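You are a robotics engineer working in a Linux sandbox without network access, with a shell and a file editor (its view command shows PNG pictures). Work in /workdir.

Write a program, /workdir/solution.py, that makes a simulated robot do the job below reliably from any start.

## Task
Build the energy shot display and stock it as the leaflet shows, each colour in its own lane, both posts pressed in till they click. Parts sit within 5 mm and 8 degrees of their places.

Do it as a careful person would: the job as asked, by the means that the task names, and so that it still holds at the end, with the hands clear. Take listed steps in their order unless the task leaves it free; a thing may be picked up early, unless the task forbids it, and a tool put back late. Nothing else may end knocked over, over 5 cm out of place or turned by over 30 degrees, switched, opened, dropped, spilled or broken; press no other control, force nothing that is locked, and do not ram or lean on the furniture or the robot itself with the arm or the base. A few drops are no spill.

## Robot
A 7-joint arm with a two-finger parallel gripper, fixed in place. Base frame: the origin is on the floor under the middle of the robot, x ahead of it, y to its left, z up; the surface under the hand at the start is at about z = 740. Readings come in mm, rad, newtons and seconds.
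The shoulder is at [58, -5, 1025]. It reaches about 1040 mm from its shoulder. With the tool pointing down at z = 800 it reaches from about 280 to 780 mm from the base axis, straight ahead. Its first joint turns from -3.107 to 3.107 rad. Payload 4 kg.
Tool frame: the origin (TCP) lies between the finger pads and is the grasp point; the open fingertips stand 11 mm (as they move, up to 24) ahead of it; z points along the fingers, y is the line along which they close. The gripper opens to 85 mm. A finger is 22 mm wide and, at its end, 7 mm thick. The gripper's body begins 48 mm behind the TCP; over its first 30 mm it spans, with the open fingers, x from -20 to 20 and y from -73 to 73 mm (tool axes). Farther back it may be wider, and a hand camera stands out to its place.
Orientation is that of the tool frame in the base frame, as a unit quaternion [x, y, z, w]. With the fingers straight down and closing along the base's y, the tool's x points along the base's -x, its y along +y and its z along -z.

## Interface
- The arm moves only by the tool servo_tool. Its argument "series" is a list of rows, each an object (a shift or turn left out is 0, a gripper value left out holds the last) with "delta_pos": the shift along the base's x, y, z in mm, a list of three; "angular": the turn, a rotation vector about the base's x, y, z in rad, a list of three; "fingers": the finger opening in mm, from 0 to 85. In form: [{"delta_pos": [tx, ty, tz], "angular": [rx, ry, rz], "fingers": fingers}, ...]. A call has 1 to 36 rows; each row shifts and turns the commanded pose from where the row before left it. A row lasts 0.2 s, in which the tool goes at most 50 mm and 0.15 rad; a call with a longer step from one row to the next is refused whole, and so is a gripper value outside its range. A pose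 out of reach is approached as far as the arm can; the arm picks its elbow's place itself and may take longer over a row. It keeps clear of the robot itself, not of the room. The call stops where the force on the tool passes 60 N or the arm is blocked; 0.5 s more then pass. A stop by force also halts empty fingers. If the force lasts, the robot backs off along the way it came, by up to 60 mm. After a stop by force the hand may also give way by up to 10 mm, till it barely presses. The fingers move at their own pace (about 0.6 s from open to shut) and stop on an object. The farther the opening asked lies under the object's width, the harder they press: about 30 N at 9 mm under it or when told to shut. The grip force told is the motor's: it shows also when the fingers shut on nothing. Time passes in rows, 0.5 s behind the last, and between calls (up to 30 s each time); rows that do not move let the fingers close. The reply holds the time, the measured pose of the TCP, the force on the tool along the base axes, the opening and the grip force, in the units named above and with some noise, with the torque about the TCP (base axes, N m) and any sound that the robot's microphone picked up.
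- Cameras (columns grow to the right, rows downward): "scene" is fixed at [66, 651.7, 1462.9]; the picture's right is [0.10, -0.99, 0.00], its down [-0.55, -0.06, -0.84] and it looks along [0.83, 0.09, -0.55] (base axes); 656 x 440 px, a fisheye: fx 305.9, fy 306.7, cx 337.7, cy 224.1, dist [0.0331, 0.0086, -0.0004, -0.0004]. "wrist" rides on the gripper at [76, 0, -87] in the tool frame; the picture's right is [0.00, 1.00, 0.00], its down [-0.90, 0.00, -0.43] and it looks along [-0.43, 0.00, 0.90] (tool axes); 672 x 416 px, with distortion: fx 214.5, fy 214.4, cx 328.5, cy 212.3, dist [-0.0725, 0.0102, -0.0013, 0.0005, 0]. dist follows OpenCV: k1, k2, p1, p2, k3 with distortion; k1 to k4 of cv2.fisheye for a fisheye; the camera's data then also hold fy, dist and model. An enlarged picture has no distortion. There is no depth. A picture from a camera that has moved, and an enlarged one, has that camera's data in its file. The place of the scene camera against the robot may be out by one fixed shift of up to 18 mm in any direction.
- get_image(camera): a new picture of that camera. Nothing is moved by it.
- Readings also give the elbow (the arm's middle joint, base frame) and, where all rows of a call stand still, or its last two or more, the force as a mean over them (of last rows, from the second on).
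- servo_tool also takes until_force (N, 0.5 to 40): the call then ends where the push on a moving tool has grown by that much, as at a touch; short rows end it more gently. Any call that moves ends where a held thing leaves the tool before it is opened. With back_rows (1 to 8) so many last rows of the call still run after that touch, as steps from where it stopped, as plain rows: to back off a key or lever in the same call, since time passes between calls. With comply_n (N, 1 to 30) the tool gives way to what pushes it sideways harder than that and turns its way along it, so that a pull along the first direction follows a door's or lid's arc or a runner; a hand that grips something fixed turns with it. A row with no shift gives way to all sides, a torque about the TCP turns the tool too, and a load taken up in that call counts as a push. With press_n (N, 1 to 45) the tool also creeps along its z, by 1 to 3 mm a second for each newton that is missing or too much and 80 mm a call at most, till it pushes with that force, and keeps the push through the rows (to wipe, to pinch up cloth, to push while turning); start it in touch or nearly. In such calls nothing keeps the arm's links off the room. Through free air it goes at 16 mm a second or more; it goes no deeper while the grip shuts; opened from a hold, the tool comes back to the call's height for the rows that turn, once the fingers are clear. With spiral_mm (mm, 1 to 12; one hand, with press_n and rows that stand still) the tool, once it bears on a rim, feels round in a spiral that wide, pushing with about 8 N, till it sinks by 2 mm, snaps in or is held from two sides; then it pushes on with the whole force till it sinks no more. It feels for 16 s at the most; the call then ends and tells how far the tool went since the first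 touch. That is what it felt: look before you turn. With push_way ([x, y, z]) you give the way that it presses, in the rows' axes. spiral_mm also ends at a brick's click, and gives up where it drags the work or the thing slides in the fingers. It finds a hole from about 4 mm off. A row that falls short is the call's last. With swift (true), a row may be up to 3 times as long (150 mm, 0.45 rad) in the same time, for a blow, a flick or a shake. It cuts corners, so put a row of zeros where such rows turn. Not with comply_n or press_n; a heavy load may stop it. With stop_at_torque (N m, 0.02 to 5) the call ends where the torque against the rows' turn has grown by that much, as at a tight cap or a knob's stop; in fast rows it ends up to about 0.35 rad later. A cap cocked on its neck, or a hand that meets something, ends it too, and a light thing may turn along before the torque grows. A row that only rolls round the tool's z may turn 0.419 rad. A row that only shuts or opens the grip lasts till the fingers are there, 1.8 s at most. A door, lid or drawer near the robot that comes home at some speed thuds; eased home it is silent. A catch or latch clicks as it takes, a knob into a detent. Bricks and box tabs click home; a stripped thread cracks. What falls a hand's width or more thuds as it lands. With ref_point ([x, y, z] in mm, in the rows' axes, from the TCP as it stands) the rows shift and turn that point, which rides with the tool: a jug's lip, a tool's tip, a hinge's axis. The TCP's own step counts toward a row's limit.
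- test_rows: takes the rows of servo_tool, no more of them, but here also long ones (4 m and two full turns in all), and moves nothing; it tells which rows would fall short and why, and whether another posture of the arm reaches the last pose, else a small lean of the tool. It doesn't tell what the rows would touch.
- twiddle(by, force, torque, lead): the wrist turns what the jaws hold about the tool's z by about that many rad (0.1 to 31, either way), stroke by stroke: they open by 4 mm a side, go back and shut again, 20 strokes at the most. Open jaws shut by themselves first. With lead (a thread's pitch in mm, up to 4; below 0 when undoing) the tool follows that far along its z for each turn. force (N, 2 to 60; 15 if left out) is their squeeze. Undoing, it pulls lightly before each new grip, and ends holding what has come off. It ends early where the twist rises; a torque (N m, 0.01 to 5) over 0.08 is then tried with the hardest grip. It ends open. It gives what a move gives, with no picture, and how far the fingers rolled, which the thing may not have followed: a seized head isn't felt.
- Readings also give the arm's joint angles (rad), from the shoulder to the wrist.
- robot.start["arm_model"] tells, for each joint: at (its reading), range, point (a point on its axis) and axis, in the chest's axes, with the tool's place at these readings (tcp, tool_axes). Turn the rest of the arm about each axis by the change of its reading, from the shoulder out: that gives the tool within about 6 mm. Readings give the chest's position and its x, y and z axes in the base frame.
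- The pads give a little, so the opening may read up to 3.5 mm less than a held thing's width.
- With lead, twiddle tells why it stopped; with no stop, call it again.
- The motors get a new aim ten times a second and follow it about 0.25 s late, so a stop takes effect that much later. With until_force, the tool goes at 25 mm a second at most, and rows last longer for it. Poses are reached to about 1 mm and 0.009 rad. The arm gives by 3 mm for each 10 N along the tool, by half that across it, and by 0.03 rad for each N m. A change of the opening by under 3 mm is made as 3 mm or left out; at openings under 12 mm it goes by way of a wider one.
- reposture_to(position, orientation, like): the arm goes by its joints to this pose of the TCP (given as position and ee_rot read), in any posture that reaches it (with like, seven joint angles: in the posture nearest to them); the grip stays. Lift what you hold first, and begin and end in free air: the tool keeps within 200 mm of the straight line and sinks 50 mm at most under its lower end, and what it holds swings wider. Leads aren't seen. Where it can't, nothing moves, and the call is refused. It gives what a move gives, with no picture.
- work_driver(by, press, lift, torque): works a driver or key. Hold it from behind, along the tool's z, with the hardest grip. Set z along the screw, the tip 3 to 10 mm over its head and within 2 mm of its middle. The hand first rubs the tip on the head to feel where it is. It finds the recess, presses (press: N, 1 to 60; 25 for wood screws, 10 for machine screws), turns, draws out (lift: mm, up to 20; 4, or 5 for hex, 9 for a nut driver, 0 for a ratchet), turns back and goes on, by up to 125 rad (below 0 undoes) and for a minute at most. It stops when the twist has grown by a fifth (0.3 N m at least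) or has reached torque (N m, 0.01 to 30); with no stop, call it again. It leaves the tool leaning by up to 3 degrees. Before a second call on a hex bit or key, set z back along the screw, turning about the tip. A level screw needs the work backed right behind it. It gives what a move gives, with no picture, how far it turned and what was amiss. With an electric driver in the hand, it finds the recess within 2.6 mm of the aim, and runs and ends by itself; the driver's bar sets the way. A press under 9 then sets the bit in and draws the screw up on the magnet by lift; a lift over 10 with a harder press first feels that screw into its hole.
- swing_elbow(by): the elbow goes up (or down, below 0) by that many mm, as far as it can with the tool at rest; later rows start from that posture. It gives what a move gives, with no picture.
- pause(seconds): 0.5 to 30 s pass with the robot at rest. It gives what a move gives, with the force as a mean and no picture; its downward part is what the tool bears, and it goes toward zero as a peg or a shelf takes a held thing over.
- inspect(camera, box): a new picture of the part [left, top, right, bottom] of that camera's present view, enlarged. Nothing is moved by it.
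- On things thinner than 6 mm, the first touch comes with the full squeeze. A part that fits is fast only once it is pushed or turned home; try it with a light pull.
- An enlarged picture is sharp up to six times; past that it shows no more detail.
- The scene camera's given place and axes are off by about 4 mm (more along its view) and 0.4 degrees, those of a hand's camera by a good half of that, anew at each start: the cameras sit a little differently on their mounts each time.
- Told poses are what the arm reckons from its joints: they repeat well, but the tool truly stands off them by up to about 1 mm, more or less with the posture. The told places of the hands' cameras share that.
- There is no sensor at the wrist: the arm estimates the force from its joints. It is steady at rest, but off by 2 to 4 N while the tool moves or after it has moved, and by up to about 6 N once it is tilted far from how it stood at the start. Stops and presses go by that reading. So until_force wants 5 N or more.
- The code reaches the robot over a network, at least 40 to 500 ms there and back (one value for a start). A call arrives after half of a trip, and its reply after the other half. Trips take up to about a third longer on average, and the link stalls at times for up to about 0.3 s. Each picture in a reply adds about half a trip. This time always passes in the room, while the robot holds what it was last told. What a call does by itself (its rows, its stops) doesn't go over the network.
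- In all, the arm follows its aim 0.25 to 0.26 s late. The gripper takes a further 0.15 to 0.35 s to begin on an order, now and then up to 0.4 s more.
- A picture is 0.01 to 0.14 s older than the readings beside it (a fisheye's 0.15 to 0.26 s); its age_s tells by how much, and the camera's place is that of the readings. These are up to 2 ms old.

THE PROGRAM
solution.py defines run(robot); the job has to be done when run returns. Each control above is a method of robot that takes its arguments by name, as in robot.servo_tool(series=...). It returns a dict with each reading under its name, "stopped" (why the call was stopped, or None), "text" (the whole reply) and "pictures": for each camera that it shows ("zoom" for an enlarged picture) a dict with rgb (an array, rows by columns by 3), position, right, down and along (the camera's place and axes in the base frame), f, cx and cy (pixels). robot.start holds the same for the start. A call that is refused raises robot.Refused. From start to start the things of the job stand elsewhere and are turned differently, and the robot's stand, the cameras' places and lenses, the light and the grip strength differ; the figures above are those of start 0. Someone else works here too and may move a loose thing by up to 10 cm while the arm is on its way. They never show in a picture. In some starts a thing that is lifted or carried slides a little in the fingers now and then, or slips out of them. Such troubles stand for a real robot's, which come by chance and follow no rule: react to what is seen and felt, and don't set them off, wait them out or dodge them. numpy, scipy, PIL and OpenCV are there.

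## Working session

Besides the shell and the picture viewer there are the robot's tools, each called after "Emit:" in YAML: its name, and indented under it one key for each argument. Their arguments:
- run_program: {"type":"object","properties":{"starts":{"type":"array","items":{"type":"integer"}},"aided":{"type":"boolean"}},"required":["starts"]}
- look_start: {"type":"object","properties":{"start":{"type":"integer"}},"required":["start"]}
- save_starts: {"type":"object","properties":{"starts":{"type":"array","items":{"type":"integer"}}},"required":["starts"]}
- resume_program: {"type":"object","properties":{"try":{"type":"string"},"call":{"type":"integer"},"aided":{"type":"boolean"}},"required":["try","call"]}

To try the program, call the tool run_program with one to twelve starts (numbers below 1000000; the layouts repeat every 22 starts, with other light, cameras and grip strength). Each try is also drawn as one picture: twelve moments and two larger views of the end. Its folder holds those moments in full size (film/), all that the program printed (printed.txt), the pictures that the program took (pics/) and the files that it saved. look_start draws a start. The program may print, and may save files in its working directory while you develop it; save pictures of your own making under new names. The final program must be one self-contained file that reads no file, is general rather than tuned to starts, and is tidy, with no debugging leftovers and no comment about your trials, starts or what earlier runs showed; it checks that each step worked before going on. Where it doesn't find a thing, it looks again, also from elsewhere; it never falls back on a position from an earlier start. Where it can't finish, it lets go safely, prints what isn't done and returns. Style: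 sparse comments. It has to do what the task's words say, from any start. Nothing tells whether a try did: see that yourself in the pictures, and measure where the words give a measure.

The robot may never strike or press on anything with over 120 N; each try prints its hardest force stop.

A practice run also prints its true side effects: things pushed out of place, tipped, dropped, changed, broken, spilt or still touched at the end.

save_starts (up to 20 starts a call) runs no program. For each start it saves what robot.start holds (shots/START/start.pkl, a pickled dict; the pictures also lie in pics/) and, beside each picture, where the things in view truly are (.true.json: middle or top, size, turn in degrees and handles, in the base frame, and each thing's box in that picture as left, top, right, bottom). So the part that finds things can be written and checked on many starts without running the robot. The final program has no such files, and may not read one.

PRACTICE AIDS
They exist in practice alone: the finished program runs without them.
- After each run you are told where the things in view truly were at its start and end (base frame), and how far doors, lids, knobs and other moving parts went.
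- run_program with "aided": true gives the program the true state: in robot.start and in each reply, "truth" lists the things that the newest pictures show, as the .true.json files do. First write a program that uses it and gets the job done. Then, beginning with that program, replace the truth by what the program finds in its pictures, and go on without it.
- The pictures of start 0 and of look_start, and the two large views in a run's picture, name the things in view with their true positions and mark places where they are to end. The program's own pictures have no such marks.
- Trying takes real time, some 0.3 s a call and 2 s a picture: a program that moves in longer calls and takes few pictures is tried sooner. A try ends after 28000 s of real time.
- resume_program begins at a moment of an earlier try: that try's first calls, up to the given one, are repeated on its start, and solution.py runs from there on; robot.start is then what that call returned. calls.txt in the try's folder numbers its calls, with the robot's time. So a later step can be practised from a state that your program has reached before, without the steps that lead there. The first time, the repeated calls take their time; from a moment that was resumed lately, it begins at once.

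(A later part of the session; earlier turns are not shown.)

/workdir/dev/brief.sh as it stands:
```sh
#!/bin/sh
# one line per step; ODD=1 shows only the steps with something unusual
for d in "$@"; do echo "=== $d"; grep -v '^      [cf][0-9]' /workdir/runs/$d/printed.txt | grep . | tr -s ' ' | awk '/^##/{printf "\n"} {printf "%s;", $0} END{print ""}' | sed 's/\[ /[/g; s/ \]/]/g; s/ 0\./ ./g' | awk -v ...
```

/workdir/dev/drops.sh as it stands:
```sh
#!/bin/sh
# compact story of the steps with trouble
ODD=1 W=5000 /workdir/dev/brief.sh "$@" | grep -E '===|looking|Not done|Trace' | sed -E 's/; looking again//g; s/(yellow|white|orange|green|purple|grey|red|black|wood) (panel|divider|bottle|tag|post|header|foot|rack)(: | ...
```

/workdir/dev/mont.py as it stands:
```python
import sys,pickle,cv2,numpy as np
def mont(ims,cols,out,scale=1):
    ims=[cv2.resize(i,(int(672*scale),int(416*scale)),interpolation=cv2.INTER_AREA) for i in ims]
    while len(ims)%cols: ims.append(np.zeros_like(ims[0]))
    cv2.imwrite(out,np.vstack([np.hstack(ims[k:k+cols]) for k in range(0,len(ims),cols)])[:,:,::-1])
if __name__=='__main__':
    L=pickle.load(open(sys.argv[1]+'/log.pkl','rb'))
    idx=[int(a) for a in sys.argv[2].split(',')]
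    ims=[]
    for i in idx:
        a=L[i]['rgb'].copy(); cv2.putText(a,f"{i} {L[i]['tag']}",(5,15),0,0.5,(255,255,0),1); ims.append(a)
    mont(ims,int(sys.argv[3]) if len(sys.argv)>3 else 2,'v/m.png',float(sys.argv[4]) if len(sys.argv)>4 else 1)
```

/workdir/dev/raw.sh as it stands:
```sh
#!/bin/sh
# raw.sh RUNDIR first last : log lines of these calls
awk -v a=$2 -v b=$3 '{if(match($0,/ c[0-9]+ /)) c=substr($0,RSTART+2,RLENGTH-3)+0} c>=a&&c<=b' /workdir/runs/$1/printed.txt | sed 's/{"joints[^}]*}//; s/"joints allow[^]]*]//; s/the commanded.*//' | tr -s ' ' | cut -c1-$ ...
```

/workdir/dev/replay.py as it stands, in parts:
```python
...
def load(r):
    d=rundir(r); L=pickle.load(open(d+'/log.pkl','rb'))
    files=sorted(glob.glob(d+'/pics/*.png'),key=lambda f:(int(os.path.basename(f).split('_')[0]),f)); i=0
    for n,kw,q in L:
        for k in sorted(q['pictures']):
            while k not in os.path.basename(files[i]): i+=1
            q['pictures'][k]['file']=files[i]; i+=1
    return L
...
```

```bash
cd /workdir && W=900 dev/drops.sh 020_start1 020_start4 020_start10
```

```text
=== 020_start1
## c32 panel pa .89; DROP c41;panel SLIP; RV c42 panel pa .10 d5.2; F0 panel .78/0.78; at [304 598 765.] [-0 1 -0.]; PLAN 9 3; pa .95; SET c67 [1 . . 831.2]; pa .97; pa .16 d3.9;panel GONE; RV c76 panel he .96; pa .09 d2.1; F1 panel .79/0.74; at [193 378 739.] [-0 1 .]; PLAN 20 8 3; pa .96; SET c101 [0 -1 . 738.7]; pa .78; PLAN 8 3; pa .88; SET c114 [-1 . . 831.2]; pa .94; pa .11 d1.7;panel GONE; RV c123 panel he .99; pa .08 d2.2; F2 panel .22/0.20; he .90; bo .82; bo .81; bo .81; pa .05 d2.5; F3 panel .21/0.20; he .98; pa .05 d1.3; F4 panel .26/0.19; bo .81; bo .87; pa .08 d2.6; F5 panel .25/0.23; pa .10; F6 panel .24/0.24; GAVE UP looking five spots searched;
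## c170 divider di 1.00; DROP c178;divider SLIP; RV c179 divider di .21; F7 divider .79/0.98; at [429 432 767.] [-0 1 .]; PLAN 5 6 3 0; di .96; SET c204 [0 -1 . 738.7]; di .76; PLAN 6 3 0; di 1.00;divider the fingers don't get round it; RV c216 divider he .99; di .98; at [138 452 739.] [0 -1 .]; PLAN 5 6 3 0; di .99; SET c232 [0 -1 . 738.7]; di .79; PLAN 6 3 0; di 1.00;divider the fingers don't get round it; RV c244 divider he .99; di .98; at [137 452 739.] [0 -1 .]; PLAN 5 6 3 0; di 1.00; SET c260 [0 -1 . 738.7]; di .86; PLAN 6 3 0; di .98;divider the fingers don't get round it; RV c272 divider he .99; di 1.00; at [137 451 739.] [0 -1 .]; GAVE UP looking seven takes;
## c302 divider di 1.00; DROP c310;divider SLIP; RV c311 divider di .31 d2.4; F8 divider .85/0.99; at [180 606 759.] [-0 1 -0.]; PLAN 8 7; di .98; SET c337 [1 . . 801.2]; di .90; di .86 d2.3; touch 2.5; di .96; down [-0.2 .2 -20.9];
## c442 bottle bo .81; DROP c448;bottle SLIP; RV c449 bottle bo .30 d1.6; at [593 58 783.] [0 . 1.]; bo .84; bo .64; down [0.6 -0.9 -21.9];
## c473 bottle bo .68; DROP c481;bottle SLIP; RV c482 bottle bo .72 d2.9; bo .09 d1.3; F9 bottle .83/0.92; at [533 241 753.] [-0 1 -0.]; PLAN ; DRAG c500; RV c504 bottle bo .70; bo .89 d7.3; at [537 247 753.] [-0 1 -0.]; PLAN 15 5 1; bo .83; SET c520 [0 -1 . 753.2]; bo .70 d7.6; PLAN 5 1; bo .95 d6.6;bottle the fingers don't get round it; RV c531 purple bottle;bottle the hand met something; RV c533 bottle he .95; bo .93; at [435 176 753.] [0 -1 .]; PLAN 4 8 1; bo .76; SET c550 [0 -1 . 753.2]; bo .55 d9.0; PLAN 8 1; bo .87 d5.1; SET c563 [0 . 1 736.2]; bo .80 d2.9; bo .75 d3.3; bo .74; down [1 -0.8 -22.];
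## c585 bottle bo .90; DROP c593;bottle SLIP; RV c594 bottle bo .13; bo .10; F10 bottle .81/0.91; at [531 243 753.] [0 1 -0.]; PLAN 8 1; bo .96; SET c619 [0 . 1 736.2]; bo .92 d1.5; bo .87 d2.7; bo .91; down [0.3 1.1 -22.1];
## c700 tag ta .88; DROP c708;tag SLIP; RV c709 tag ta .16 d2.7; F11 tag .67/1.00; at [6 651 734.] [-0.57 -0.07 -0.82]; PLAN ; DRAG c727;tag no grip gets at it; RV c727 tag ta .65 d2.5; at [8 649 734.] [-0.57 -0.07 -0.82]; PLAN ; DRAG c736;tag no grip gets at it; RV c736 tag ta .70 d1.5; at [9 648 734.] [-0.57 -0.07 -0.82]; PLAN ; DRAG c745;tag no grip gets at it; RV c745 tag ta .66 d2.6; at [11 646 734.] [-0.57 -0.07 -0.82]; PLAN ; DRAG c754;tag no grip gets at it; RV c754 tag ta .67 d2.2; at [12 644 734.] [-0.57 -0.07 -0.82]; PLAN ; DRAG c763;tag no grip gets at it; RV c763 tag ta .49 d4.0; F12 tag .67/0.85; at [14 653 783.] [0.01 .07 1.]; ta .89 d1.4; ta .67; down [-0.7 .4 1.6]; touch -1.7; ta .75; down [-0.5 .9 -22.];
## c808 post po .68; DROP c816;post SLIP; RV c817 post po .22 d3.8; F13 post .72/0.78; at [518 238 744.] [-0 1 .]; PLAN 5 0; po .47; SET c842 [0 . 1 736.2]; po .81; po .63; po .73; down [1 .7 -20.7]; press True;
## c865 post po .70; DROP c873;post SLIP; RV c874 post he .97; po .20 d1.8; F14 post .53/0.61; at [482 348 761.] [0 .97 .24]; PLAN 6 0; po .83; SET c899 [0 . 1 736.2]; po .80; po .64; po .78; down [1.1 .3 -20.5]; press True; RV c922 foot at [417 511 750.] [0 . 1.];
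## c931 header he .99; DROP c938;header SLIP; RV c939 header he .12 d1.9; at [307 367 761.] [0 . 1.]; he .99; touch 1.0; he .98; down [-0.9 -0.4 -15.6];The display is built and stocked.;cpu 830 clock 2438.1; .;
=== 020_start4
## c33 panel pa .93; DROP c41;panel SLIP; RV c42 panel pa .11 d1.2; F0 panel .88/0.92; at [390 551 764.] [0 1 -0.]; PLAN 6 6 3; pa .89; SET c67 [0 -1 . 737.5]; pa .90 d1.3; PLAN 6 3; pa .99; SET c80 [1 . . 830.]; pa .95; pa .07;panel GONE; RV c89 panel he .53; F1 header .40/0.38; pa .08; F2 panel .93/0.95; at [79 410 766.] [-0.27 .96 .07]; PLAN 7 3; pa .97; SET c114 [-1 . . 830.]; pa .76 d1.4; pa .10;panel GONE; RV c124 panel he .58 d1.5; pa .09 d2.4; F3 panel .23/0.22; pa .04; F4 panel .24/0.22; pa .06 d4.6; F5 panel .24/0.24; he .91; bo .93; pa .05; F6 panel .22/0.21; pa .08 d3.3; F7 panel .25/0.27; GAVE UP looking five spots searched;
## c171 divider di 1.00; DROP c185;divider SLIP; RV c186 divider di .35; F8 divider .69/0.98; at [328 469 765.] [-0 1 -0.]; PLAN 8 6; di 1.00; SET c211 [-1 . . 800.]; di .96; di .78 d2.2; touch .9; di .90; down [-0.1 .1 -22.2];
## c257 divider di 1.00; DROP c265;divider SLIP; RV c266 divider di .25 d3.7; F9 divider .96/1.00; at [228 602 757.] [0 1 .]; PLAN 9 5; di 1.00; SET c292 [1 . . 800.]; di .94; di .26 d1.6;divider GONE; RV c301 divider he .86 d1.9; di .25 d1.8; F10 divider .74/0.94; at [255 304 768.] [-0.45 .89 .01]; PLAN 5 5; di .99; SET c327 [1 . . 800.]; di .92 d1.5; di .80; touch -0.0; di .96; down [-0.9 .4 -22.];
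## c433 bottle bo .80; DROP c439;bottle SLIP; RV c440 bottle bo .33; at [549 488 782.] [0 . 1.]; bo .86; bo .73; down [-0.3 1.2 -22.];
## c464 bottle bo .73; DROP c472;bottle SLIP; RV c473 bottle bo .62 d4.4; bo .10 d1.4; F11 bottle .78/0.86; at [534 88 752.] [-0 1 -0.]; PLAN 6 1; bo .90; SET c498 [0 . 1 735.]; bo .79 d2.1; bo .78 d5.0; bo .75; down [-0.4 .2 -22.];
## c519 bottle bo .88 d1.2; DROP c527;bottle SLIP; RV c528 bottle bo .74; bo .09 d1.9; F12 bottle .86/0.95; at [517 135 752.] [-0 1 .]; PLAN 7 7 1; bo .87; SET c553 [0 -1 . 752.]; bo .94 d3.5; PLAN 7 1; bo .86 d1.6; SET c566 [0 . 1 735.]; bo .90 d2.0; bo .87 d5.8; bo .68; down [-1.1 .4 -21.8];
## c648 tag ta .92; DROP c656;tag SLIP; RV c657 tag ta .11 d1.6; F13 tag .80/0.80; at [114 616 757.] [0 1 .]; PLAN 5 6 2; ta 1.00; SET c682 [0 -1 . 737.5]; ta .95; PLAN 6 2; ta 1.00; SET c695 [0 . 1 735.]; ta .77; ta .11 d2.4;tag GONE; RV c704 tag ta .21 d1.7; F14 tag .75/0.74; at [571 280 737.] [0 1 -0.]; PLAN 5 6 2; ta 1.00; SET c730 [0 -1 . 737.5]; ta .95; PLAN 6 2; ta 1.00; SET c743 [0 . 1 735.]; ta .75 d1.3; ta 1.00 d1.7; ta .83; down [0.3 .2 -21.9];
## c765 post po .75; DROP c773;post SLIP; RV c774 post po .25 d1.4; F15 post .77/0.87; at [546 276 743.] [0 1 .]; PLAN 5 5 0; po .82 d1.4; SET c800 [0 -1 . 743.]; po .69 d1.9; PLAN 5 0; po .55 d6.4; SET c813 [0 . 1 735.]; po .79 d7.9; po .92 d1.5; po .51; down [0.2 .2 -20.7]; press True;
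## c837 post po .87; DROP c845;post SLIP; RV c846 post po .16 d2.2; F16 post .33/0.52; po .28 d3.1; F17 post .39/0.47; he .85; po .17 d1.6; F18 post .37/0.35; po .22 d1.4; F19 post .33/0.51; po .22 d1.8; F20 post .34/0.43; GAVE UP looking five spots searched; RV c902 foot at [391 399 749.] [0 . 1.];
## c911 header he .98; DROP c920;header SLIP; RV c921 header he .13 d2.3; at [249 278 760.] [0 . 1.]; he .99;header there is nothing to be felt beside its seat; SET c943 [0 . 1 735.]; he 1.00 d3.7; RV c949 header he .90; at [511 40 760.] [0 . 1.]; he .99;header there is nothing to be felt beside its seat; SET c971 [0 . 1 735.]; he .98 d3.1; RV c977 header he .91; at [512 40 760.] [0 . 1.]; he .99;header there is nothing to be felt beside its seat; SET c999 [0 . 1 735.]; he .98 d3.6; RV c1005 header he .90; at [512 39 760.] [0 . 1.]; he .99;header there is nothing to be felt beside its seat; SET c1027 [0 . 1 735.]; he 1.00 d2.7; RV c1033 header he .90; at [512 39 760.] [0 . 1.]; he .99;header there is nothing to be felt beside its seat; SET c1055 [0 . 1 735.]; he .98 d2.6; RV c1061 header he .90; at [511 40 760.] [0 . 1.]; he .99;header there is nothing to be felt beside its seat; SET c10
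=== 020_start10
## c32 panel pa .87; DROP c40;panel SLIP; RV c41 panel pa .11 d2.1; F0 panel .79/0.94; at [339 523 764.] [0 1 .]; PLAN 5 7 3; pa .87; SET c66 [0 -1 . 736.]; pa .93; PLAN 7 3; pa .99; SET c79 [1 . . 828.5]; pa .95; pa .26 d5.7;panel GONE; RV c88 panel he .56 d2.6; pa .12 d1.8; F1 panel .82/0.88; at [155 397 749.] [0.13 .99 .01]; PLAN 4 3; pa .85; SET c113 [-1 . . 828.5]; pa .76; pa .25 d1.9;panel GONE; RV c122 panel pa .18 d3.9; F2 panel 1.02/0.92; at [632 559 736.] [-0 1 .]; PLAN 6 3; pa 1.00; SET c148 [1 . . 828.5]; pa .96; GAVE UP looking seven takes;
## c156 divider di .98; DROP c170;divider SLIP; RV c171 divider di .29 d2.5; F3 divider .62/0.95; at [318 478 769.] [0 . 1.]; di 1.00; touch -1.1; di .95 d1.2; down [-0.3 -0 -22.];
## c227 divider di .98; DROP c235;divider SLIP; RV c236 divider di .22 d3.9; F4 divider .92/0.99; at [244 551 756.] [0 1 -0.]; PLAN 5 6 6; di 1.00; SET c261 [0 -1 . 736.]; di .91; PLAN 6 6; di .64 d7.0; SET c274 [1 . . 798.5]; di .97 d4.8; di .80; touch .2; di .93; down [-0.8 -0.6 -22.];
## c380 bottle bo .85; DROP c386;bottle SLIP; RV c387 bottle bo .79; bo .22; at [520 221 781.] [0 . 1.]; bo .81; bo .76; down [0.2 . -21.9];
## c411 bottle bo .74; DROP c419;bottle SLIP; RV c420 bottle bo .09 d2.1; F5 bottle .76/0.90; at [525 397 779.] [0 1 -0.]; PLAN 4 6 1; bo .60; SET c445 [0 -1 . 750.5]; bo .82 d6.2; PLAN 6 1; bo .95 d2.1; SET c458 [0 . 1 733.5]; bo .77 d2.1; bo .67 d4.4; bo .68; down [0.1 -0.5 -21.9];
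## c479 bottle bo 1.00; DROP c487;bottle SLIP; RV c488 bottle bo .10; F6 bottle .24/0.27; he .91; bo .07; F7 bottle .23/0.17; he .82; bo .07; F8 bottle .22/0.24; bo .15 d3.3; F9 bottle .17/0.19; bo .10; F10 bottle .18/0.23; GAVE UP looking five spots searched;
## c596 tag ta .85; DROP c605;tag SLIP; RV c606 tag ta .15 d2.3; F11 tag .76/0.72; at [139 560 756.] [0 1 -0.]; PLAN 6 2; ta .99; SET c632 [0 . 1 733.5]; ta .94 d1.4; ta .98 d1.4; ta .92; down [0 .3 -22.2];
## c653 post po .61; DROP c661;post SLIP; RV c662 post po .19 d1.8; F12 post .53/0.52; at [551 159 742.] [0 1 -0.]; PLAN 5 0; po .59; SET c687 [0 . 1 733.5]; po .84; po .69 d1.8; po .53; down [0.1 -0.5 -20.7]; press True;
## c711 post po .72; DROP c719;post SLIP; RV c720 post po .25 d2.2; F13 post .35/0.52; po .25 d1.8; F14 post .35/0.45; he .88; po .20; F15 post .33/0.38; po .18 d3.3; F16 post .32/0.54; po .18 d2.4; F17 post .37/0.39; GAVE UP looking five spots searched; RV c768 foot at [407 397 748.] [0 . 1.];
## c777 header he .99; DROP c785;header SLIP; RV c786 header he .18; at [290 213 759.] [0 . 1.]; he .99;header there is nothing to be felt beside its seat; SET c808 [0 . 1 733.5]; he .99 d4.0; RV c814 header he .86; at [467 118 759.] [0 . 1.]; he .99;header there is nothing to be felt beside its seat; SET c836 [0 . 1 733.5]; he .98 d4.2; RV c842 header he .85; at [467 118 759.] [0 . 1.]; he .99;header there is nothing to be felt beside its seat; SET c864 [0 . 1 733.5]; he 1.00 d4.2; RV c870 header he .86; at [468 118 759.] [0 . 1.]; he .98;header there is nothing to be felt beside its seat; SET c892 [0 . 1 733.5]; he 1.00 d3.6; RV c898 header he .87; at [468 118 759.] [0 . 1.]; he .99;header there is nothing to be felt beside its seat; SET c920 [0 . 1 733.5]; he 1.00 d3.9; RV c926 header he .85 d1.2; at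 [467 119 759.] [0 . 1.]; he .99;header there is nothing to be felt beside its seat; S
```

```bash
cd /workdir; dev/raw.sh 020_start1 210 216 | cut -c1-220; dev/raw.sh 020_start1 526 534 | cut -c1-220; dev/raw.sh 020_start1 500 504 | cut -c1-260; dev/raw.sh 020_start4 80 88 | cut -c1-220
```

```text
 c210 618s servo 6 [137.1, 449.9, 886.1] F [-1.2, 2.9, -0.8] g 65.9 0.0 
 c211 625s servo 33 [112.0, 492.8, 793.8] F [0.3, 1.9, 1.7] g 65.9 0.0 
 f267 c212 white divider n 358 sup 1.00 [0.03 0.99 0. ] [0. 0. 0.06] sd [0.16 0.17 0. ]
 di 1.00
 c213 626s servo 3 [117.2, 486.8, 785.8] F [-1.2, 0.8, 1.3] g 65.9 0.1 
 c214 628s servo 11 {'until_force': 10} [125.5, 472.8, 769.7] F [0.1, 1.5, 1.8] g 65.9 0.2 stopped in row 8: FORCE 
 c215 630s servo 3 [125.4, 473.1, 770.6] F [-1.2, 1.9, 2.1] g 65.9 0.1 
white divider: the fingers don't get round it; looking again
 REVIEW c216 white divider
 c216 632s servo 10 [125.8, 472.4, 945.7] F [-0.2, 2.2, 0.1] g 65.9 0.1 
 c526 1452s servo 6 [438.1, 217.3, 886.7] F [0.7, 2.4, -2.3] g 48.0 0.0 
 c527 1456s servo 16 [436.9, 121.3, 798.9] F [-2.4, 2.8, 1.2] g 48.0 0.0 
 f393 c528 purple bottle n 283 sup 0.95 [-2.33 6.12 0. ] [ 0. 0. -0.11] sd [0.13 0.16 0. ]
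 bo 0.95 d6.6
 c529 1458s servo 5 [435.5, 135.0, 790.9] F [-0.6, 0.4, 0.8] g 48.0 0.0 
 c530 1460s servo 11 {'until_force': 10} [437.5, 159.7, 763.8] F [-1.2, 2.0, 1.3] g 48.0 0.0 {'the upper arm leant on something, up to 47 N': '', 'hardest press of base, trunk or arm so far'
purple bottle: the fingers don't get round it; looking again
 REVIEW c531 purple bottle
 c531 1461s swing 0 {'by': 300} [436.9, 159.8, 761.6] F [-2.9, 1.2, 0.8] g 48.0 0.0 the arm was blocked (upper arm on something outside) {'out of reach, approached as far as the arm can': 'r
 c532 1462s servo 10 [436.1, 160.1, 763.2] F [-1.5, 0.0, 0.8] g 48.0 0.0 stopped in row 2: the arm was blocked (upper arm on something outside) {'the upper arm leant on something, up to 72 N
purple bottle: the hand met something; looking again
 REVIEW c533 purple bottle
 c533 1465s swing 0 {'by': 300} [436.9, 159.6, 763.5] F [-1.2, 2.3, 1.0] g 48.0 0.0 {'out of reach, approached as far as the arm can': 'row 1', 'the upper arm leant on something, up to 46 N'
 c534 1468s servo 10 [436.7, 159.5, 946.2] F [-2.4, 1.3, -1.7] g 48.0 0.0 {'hardest press of base, trunk or arm so far': '68 N'}
 c500 1352s servo 1 [531.8, 250.7, 946.0] F [0.0, 1.2, -0.4] g 84.8 0.0 
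 c501 1358s servo 24 [551.1, 265.3, 817.0] F [-1.9, 2.5, 1.0] g 12.5 0.0 
 c502 1362s servo 23 {'until_force': 6} [551.8, 265.7, 792.8] F [0.3, 2.1, 2.2] g 12.5 0.6 stopped in row 17: FORCE 
 c503 1365s servo 11 {'press_n': 7, 'push_way': [0, 0, -1]} [539.4, 308.7, 772.1] F [-1.1, 2.3, -0.2] g 12.5 0.0 
 REVIEW c504 purple bottle
 c504 1367s servo 9 [539.3, 308.7, 946.7] F [-0.1, 1.0, -1.6] g 12.5 0.2 
 SETDOWN c80 [ 1. 0. 0. 830.]
 c80 241s servo 6 [631.9, 414.4, 861.8] F [1.8, -0.5, 0.6] g 82.1 37.6 
 c81 247s servo 26 [84.7, 451.0, 868.1] F [1.8, -0.3, -2.6] g 82.1 37.4 
 f64 c82 yellow panel n 280 sup 0.95 [-0.16 -0.01 0.29] [ 0.37 -0.04 0. ] sd [0.81 0.21 0.78]
 pa 0.95
 c83 252s servo 24 {'until_force': 6} [84.8, 451.4, 836.1] F [1.5, 0.3, -1.3] g 82.1 37.5 stopped in row 19: FORCE 
 c84 254s servo 3 [84.6, 451.5, 836.1] F [1.5, 0.1, -1.0] g 85.3 0.0 
 c85 255s servo 3 [74.1, 469.2, 857.4] F [1.0, -1.5, -3.2] g 85.3 0.0 

 c86 257s servo 6 [73.8, 469.5, 937.2] F [0.6, -0.7, -3.2] g 85.3 0.0 
 c87 262s servo 19 [150.9, 472.9, 840.6] F [1.3, -0.6, 2.0] g 24.4 0.0 
 f65 c88 yellow panel n 251 sup 0.07 [-0.26 0.45 0. ] [0. 0. 0.07] sd [3.52 2.3 0. ]
 pa 0.07
yellow panel: it isn't where it was; looking again
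```

```bash
cd /workdir/dev && cat t_elbow.py; python3 - <<'E'
import replay
L=replay.load('020:1')
for k in (209,211,214,523,524,526,527,530,531,533,534):
    n,kw,r=L[k]; print(k,n,r.get('position'),r.get('elbow'),r.get('joint angles'))
print(L[214][2]['text'].split('truth')[0][:600])
E
```

```text
from lib import *
for r in sys.argv[1:]:
  for d in sorted(glob.glob(f'/workdir/runs/{r}*')):
    L=pickle.load(open(d+'/log.pkl','rb'))
    J=np.array([q['joint angles'] for n,k,q in L if 'joint angles' in q])
    off=[]
    for n,k,q in L:
        if 'elbow' in q:
            P=frame(q['position'],Rotation.from_quat(q['ee_rot']).as_rotvec())
            w=P[:3,3]-HAND*P[:3,2]-SHOULDER; e=np.array(q['elbow'])-SHOULDER
            off.append(np.cross(unit(w*(1,1,0)),e)[2])
    off=np.array(off)
    print(d[-12:],'min',J.min(0),'max',J.max(0),'off',off[0].round(),np.percentile(np.abs(off),[50,90,100]).round())
209 servo_tool [137.6, 450.4, 786.8] [193.0, 249.2, 1337.1] [1.101, 0.742, -0.445, 1.815, 0.476, 0.67, 0.281]
211 servo_tool [112.0, 492.8, 793.8] [-20.1, 398.0, 1137.0] [1.784, 1.295, 0.415, 0.744, 0.007, 1.836, -2.559]
214 servo_tool [125.5, 472.8, 769.7] [-21.0, 394.2, 1148.9] [1.789, 1.264, 0.415, 0.909, 0.007, 1.686, -2.562]
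523 servo_tool [438.3, 206.3, 768.2] [334.0, 156.2, 1303.9] [0.536, 0.85, -0.248, 1.669, 0.546, 0.984, 0.457]
524 servo_tool [438.3, 206.4, 768.2] [333.0, 155.8, 1304.0] [0.536, 0.85, -0.248, 1.669, 0.546, 0.984, 0.457]
526 servo_tool [438.1, 217.3, 886.7] [287.9, 121.1, 1357.1] [0.511, 0.665, -0.311, 1.559, 0.452, 1.257, 0.574]
527 servo_tool [436.9, 121.3, 798.9] [299.8, -271.9, 1239.0] [-0.827, 1.049, -0.857, 2.032, -0.136, 0.487, 1.92]
530 servo_tool [437.5, 159.7, 763.8] [338.9, -256.1, 1208.0] [-0.723, 1.133, -0.833, 2.065, -0.131, 0.305, 1.904]
531 swing_elbow [436.9, 159.8, 761.6] [340.1, -255.0, 1208.0] [-0.719, 1.131, -0.82, 2.066, -0.171, 0.305, 1.943]
533 swing_elbow [436.9, 159.6, 763.5] [375.0, -99.0, 1286.1] [-0.29, 0.904, -0.171, 2.08, -1.182, 0.714, 2.857]
534 servo_tool [436.7, 159.5, 946.2] [234.2, -47.0, 1404.9] [-0.236, 0.443, -0.093, 2.011, -0.901, 1.049, 2.323]
clock: 628.5
position: [125.5, 472.8, 769.7]
ee_rot: [0.8, -0.462, 0.332, 0.189]
force: [0.1, 1.5, 1.8]
moment: [0.13, 0.0, 0.13]
finger_gap: 65.9
finger_force: 0.2
joint angles: [1.789, 1.264, 0.415, 0.909, 0.007, 1.686, -2.562]
elbow: [-21.0, 394.2, 1148.9]
joints allow a turn about the tool's z of: [0.524, -6.109]
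chest position: [-0.1, 0.1, 1024.7]
chest axes: [[1.0, 0.0, 0.0], [0.0, 1.0, 0.0], [0.0, 0.0, 1.0]]
stopped in row 8: the force on the tool changed by as much as was asked; the commanded pose now lies on the row's line, as far along as the tool got
```

```bash
cd /workdir && sed -n 82,86p runs/020_start4/calls.txt | cut -c1-150; cat > solution.py <<'E'
def run(robot):
    def show(tag):
        r = robot.get_image(camera="scene")
        print(tag, [(t['centre'], t.get('tilt')) for t in r['truth'] if 'panel' in t['name']])
    show('held')
    robot.servo_tool(series=[{"fingers": 85.0}, {}, {}])
    show('open')
    robot.pause(seconds=2)
    show('wait')
    for i in range(3):
        robot.servo_tool(series=[{"delta_pos": [-3.5, 5.9, 7.1]}])
        show('back')
E
```

```text
82 247.1 s inspect
83 252.0 s servo_tool
84 253.6 s servo_tool
85 255.0 s servo_tool
86 257.1 s servo_tool
```

Emit:
resume_program:
  try: "020_start4"
  call: 83
  aided: true

```text
start 4: the program ran to its end; ended at 262 s after 11 calls; force stops 0; side effects: ds back on the floor; picture: runs/021_start4/film.png
truly, at the start (base frame, mm): display foot middle [391.0, 399.0, 750.0], turned -51.0 degrees; lane divider middle [139.0, 720.0, 769.0], turned 42.0 degrees; lane divider middle [173.0, 683.0, 769.0], turned 42.0 degrees; lane divider middle [207.0, 646.0, 769.0], turned 42.0 degrees; lane divider middle [240.0, 609.0, 769.0], turned 42.0 degrees; yellow panel middle [275.0, 742.0, 782.0], turned -48.0 degrees; header sign middle [221.0, 263.0, 761.0], turned -48.0 degrees; orange price tag middle [83.0, 566.0, 766.0], turned -48.0 degrees; orange shot bottle middle [486.0, 76.0, 783.0], turned -131.0 degrees; orange shot bottle middle [568.0, 31.0, 783.0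], turned -16.0 degrees; orange shot bottle middle [739.0, 22.0, 783.0], turned -65.0 degrees; green price tag middle [168.0, 525.0, 766.0], turned -48.0 degrees; green shot bottle middle [742.0, 380.0, 783.0], turned 96.0 degrees; green shot bottle middle [549.0, 488.0, 783.0], turned -30.0 degrees; green shot bottle middle [410.0, 192.0, 783.0], turned 170.0 degrees; purple price tag middle [49.0, 655.0, 766.0], turned -48.0 degrees
truly, at the end (base frame, mm): display foot middle [391.0, 399.0, 750.0], turned -51.0 degrees; lane divider middle [139.0, 720.0, 769.0], turned 42.0 degrees; lane divider middle [173.0, 683.0, 769.0], turned 42.0 degrees; lane divider middle [207.0, 646.0, 769.0], turned 42.0 degrees; lane divider middle [240.0, 609.0, 769.0], turned 42.0 degrees; yellow panel middle [-418.0, 97.0, -2.0], turned 2.0 degrees; header sign middle [275.0, 226.0, 761.0], turned -64.0 degrees; orange price tag middle [83.0, 566.0, 766.0], turned -48.0 degrees; orange shot bottle middle [486.0, 76.0, 783.0], turned -131.0 degrees; orange shot bottle middle [568.0, 31.0, 783.0], turned -16.0 degrees; orange shot bottle middle [739.0, 22.0, 783.0], turned -65.0 degrees; green price tag middle [168.0, 525.0, 766.0], turned -48.0 degrees; green shot bottle middle [742.0, 380.0, 783.0], turned 96.0 degrees; green shot bottle middle [549.0, 488.0, 783.0], turned -30.0 degrees; green shot bottle middle [410.0, 192.0, 783.0], turned 170.0 degrees; purple price tag middle [49.0, 655.0, 766.0], turned -48.0 degrees
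held [([92.0, 439.0, 831.0], 90)]
open [([44.0, 390.0, 720.0], 53)]
wait [([-418.0, 97.0, -2.0], 90)]
back [([-418.0, 97.0, -2.0], 90)]
back [([-418.0, 97.0, -2.0], 90)]
back [([-418.0, 97.0, -2.0], 90)]
```

```bash
cd /workdir && dev/raw.sh 020_start10 113 121 | cut -c1-160; dev/raw.sh 020_start10 82 83 | cut -c1-160;  dev/raw.sh 020_start10 151 152 | cut -c1-160; dev/raw.sh 020_start1 70 71 | cut -c1-160; dev/raw.sh 020_start1 117 118 | cut -c1-160; dev/raw.sh 020_start4 117 118 | cut -c1-160; cd dev; python3 - <<'E'
import replay
for r,ks in (('020:10',range(113,123)),('020:10',range(80,89)),('020:1',range(68,77)),('020:4',range(293,302)),('020:4',range(696,705))):
    L=replay.load(r)
    for k in ks:
        for t in L[k][2].get('truth',[]):
            if L[k][2]['pictures'] and abs(t['centre'][0]-L[ks[3]][2].get('position',L[ks[4]][2].get('position'))[0])<70 and any(w in t['name'] for w in ('panel','tag','divider')) and abs(t['centre'][1]-L[ks[3]][2].get('position',L[ks[4]][2].get('position'))[1])<70: print(r,k,t['name'],t['centre'],t.get('tilt'))
E
```

```text
 SETDOWN c113 [ -1. 0. 0. 828.5]
 c113 329s servo 4 [152.4, 400.1, 838.0] F [2.4, 2.4, -0.4] g 82.1 32.5 
 c114 335s servo 24 [534.8, 558.4, 866.0] F [0.3, 1.9, -1.5] g 82.1 32.2 
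 f101 c115 yellow panel n 473 sup 0.76 [-0.54 0.18 0.65] [ 0.31 -0.26 0. ] sd [0.13 0.06 0.21]
 pa 0.76
 c116 340s servo 23 {'until_force': 6} [535.0, 558.4, 834.8] F [-0.3, 1.5, -0.3] g 82.1 31.6 stopped in row 20: FORCE 
 c117 342s servo 3 [535.0, 558.6, 834.8] F [-0.2, 1.5, -0.9] g 85.1 0.0 
 c118 343s servo 3 [513.6, 558.1, 856.1] F [-0.7, 1.9, -0.2] g 85.1 0.0 

 c119 345s servo 5 [513.7, 558.2, 926.3] F [1.2, 1.3, -0.4] g 85.1 0.1 
 c120 350s servo 18 [547.2, 488.1, 896.1] F [-1.0, 1.1, -0.3] g 23.6 0.0 
 f102 c121 yellow panel n 534 sup 0.25 [-1.38 1.29 0. ] [0. 0. 0.45] sd [0.55 0.68 0. ]
 pa 0.25 d1.9
yellow panel: it isn't where it was; looking again
 c82 247s servo 23 {'until_force': 6} [159.6, 390.8, 832.7] F [0.8, 1.6, 2.7] g 82.1 32.8 stopped in row 19: FORCE 
 c83 248s servo 3 [159.5, 391.0, 832.8] F [0.2, 1.7, 2.3] g 85.1 0.0 
 c151 432s servo 24 {'until_force': 6} [159.6, 390.4, 833.8] F [0.7, 1.5, 4.2] g 82.1 31.9 stopped in row 20: FORCE 
 c152 433s servo 3 [159.6, 390.4, 833.8] F [0.7, 1.7, 3.6] g 85.1 0.0 
 c70 187s servo 24 {'until_force': 6} [190.8, 381.2, 833.7] F [0.4, 0.6, 2.3] g 81.9 26.1 stopped in row 20: FORCE 
 c71 188s servo 3 [190.7, 381.3, 833.7] F [-0.1, 0.9, 1.9] g 85.1 0.2 
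 c117 328s servo 24 {'until_force': 6} [264.4, 323.5, 801.4] F [-1.4, 2.2, 0.2] g 81.9 26.0 stopped in row 20: FORCE 
 c118 329s servo 3 [264.4, 323.6, 801.4] F [-1.2, 2.5, 0.1] g 85.1 0.1 
 c117 357s servo 23 {'until_force': 6} [103.0, 445.3, 834.7] F [1.5, 1.0, 2.7] g 82.1 37.2 stopped in row 19: FORCE 
 c118 359s servo 3 [103.1, 445.3, 834.7] F [1.8, 0.9, 2.1] g 85.3 0.2 
020:10 115 yellow panel [547.0, 558.0, 859.0] 90
020:10 81 yellow panel [167.0, 377.0, 860.0] 90
020:10 87 yellow panel [155.0, 396.0, 748.0] 90
020:1 69 yellow panel [196.0, 372.0, 863.0] 90
020:1 75 yellow panel [193.0, 378.0, 739.0] 90
020:4 294 lane divider [272.0, 299.0, 831.0] 90
020:4 300 lane divider [255.0, 304.0, 767.0] 90
020:4 697 purple price tag [572.0, 258.0, 792.0] 0
020:4 703 purple price tag [571.0, 280.0, 738.0] 90
```

```bash
cd /workdir && cat > solution.py <<'E'
def run(robot):
    def show(tag):
        r = robot.get_image(camera="wrist")
        print(tag, [(t['centre'], t.get('tilt')) for t in r['truth'] if 'panel' in t['name']])
    show('held')
    robot.servo_tool(series=[{"fingers": 85.0}, {}, {}])
    show('open')
    robot.pause(seconds=2)
    show('wait')
    for i in range(3):
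        robot.servo_tool(series=[{"delta_pos": [-7.1, 0, 7.1]}])
        show('back')
E
```

```text
(no output)
```

Emit:
resume_program:
  try: "020_start10"
  call: 116
  aided: true

```text
start 10: the program ran to its end; ended at 351 s after 11 calls; force stops 0; side effects: none; picture: runs/022_start10/film.png
truly, at the start (base frame, mm): display foot middle [406.0, 397.0, 747.0], turned -44.0 degrees; lane divider middle [158.0, 694.0, 766.0], turned 30.0 degrees; lane divider middle [183.0, 651.0, 766.0], turned 30.0 degrees; lane divider middle [209.0, 608.0, 766.0], turned 30.0 degrees; lane divider middle [234.0, 565.0, 766.0], turned 30.0 degrees; yellow panel middle [295.0, 688.0, 779.0], turned -60.0 degrees; header sign middle [284.0, 219.0, 758.0], turned -49.0 degrees; orange price tag middle [71.0, 556.0, 763.0], turned -60.0 degrees; orange shot bottle middle [814.0, 331.0, 780.0], turned -159.0 degrees; orange shot bottle middle [598.0, -16.0, 780.0], turned -141.0 degrees; orange shot bottle middle [714.0, 210.0, 780.0], turned 157.0 degrees; green price tag middle [146.0, 498.0, 763.0], turned -60.0 degrees; green shot bottle middle [521.0, 222.0, 780.0], turned -165.0 degrees; green shot bottle middle [432.0, 82.0, 780.0], turned 164.0 degrees; green shot bottle middle [712.0, -61.0, 780.0], turned 150.0 degrees; purple price tag middle [57.0, 650.0, 763.0], turned -60.0 degrees
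truly, at the end (base frame, mm): display foot middle [406.0, 397.0, 747.0], turned -44.0 degrees; lane divider middle [158.0, 694.0, 766.0], turned 30.0 degrees; lane divider middle [183.0, 651.0, 766.0], turned 30.0 degrees; lane divider middle [209.0, 608.0, 766.0], turned 30.0 degrees; lane divider middle [234.0, 565.0, 766.0], turned 30.0 degrees; yellow panel middle [640.0, 559.0, 736.0], turned 179.0 degrees; header sign middle [290.0, 211.0, 758.0], turned -49.0 degrees; orange price tag middle [71.0, 556.0, 763.0], turned -60.0 degrees; orange shot bottle middle [814.0, 331.0, 780.0], turned -159.0 degrees; orange shot bottle middle [598.0, -16.0, 780.0], turned -141.0 degrees; orange shot bottle middle [714.0, 210.0, 780.0], turned 157.0 degrees; green price tag middle [146.0, 498.0, 763.0], turned -60.0 degrees; green shot bottle middle [521.0, 222.0, 780.0], turned -165.0 degrees; green shot bottle middle [432.0, 82.0, 780.0], turned 164.0 degrees; green shot bottle middle [712.0, -61.0, 780.0], turned 150.0 degrees; purple price tag middle [57.0, 650.0, 763.0], turned -60.0 degrees
held [([547.0, 558.0, 828.0], 90)]
open [([640.0, 559.0, 744.0], 90)]
wait [([640.0, 559.0, 736.0], 90)]
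back [([640.0, 559.0, 736.0], 90)]
back [([640.0, 559.0, 736.0], 90)]
back [([640.0, 559.0, 736.0], 90)]
```

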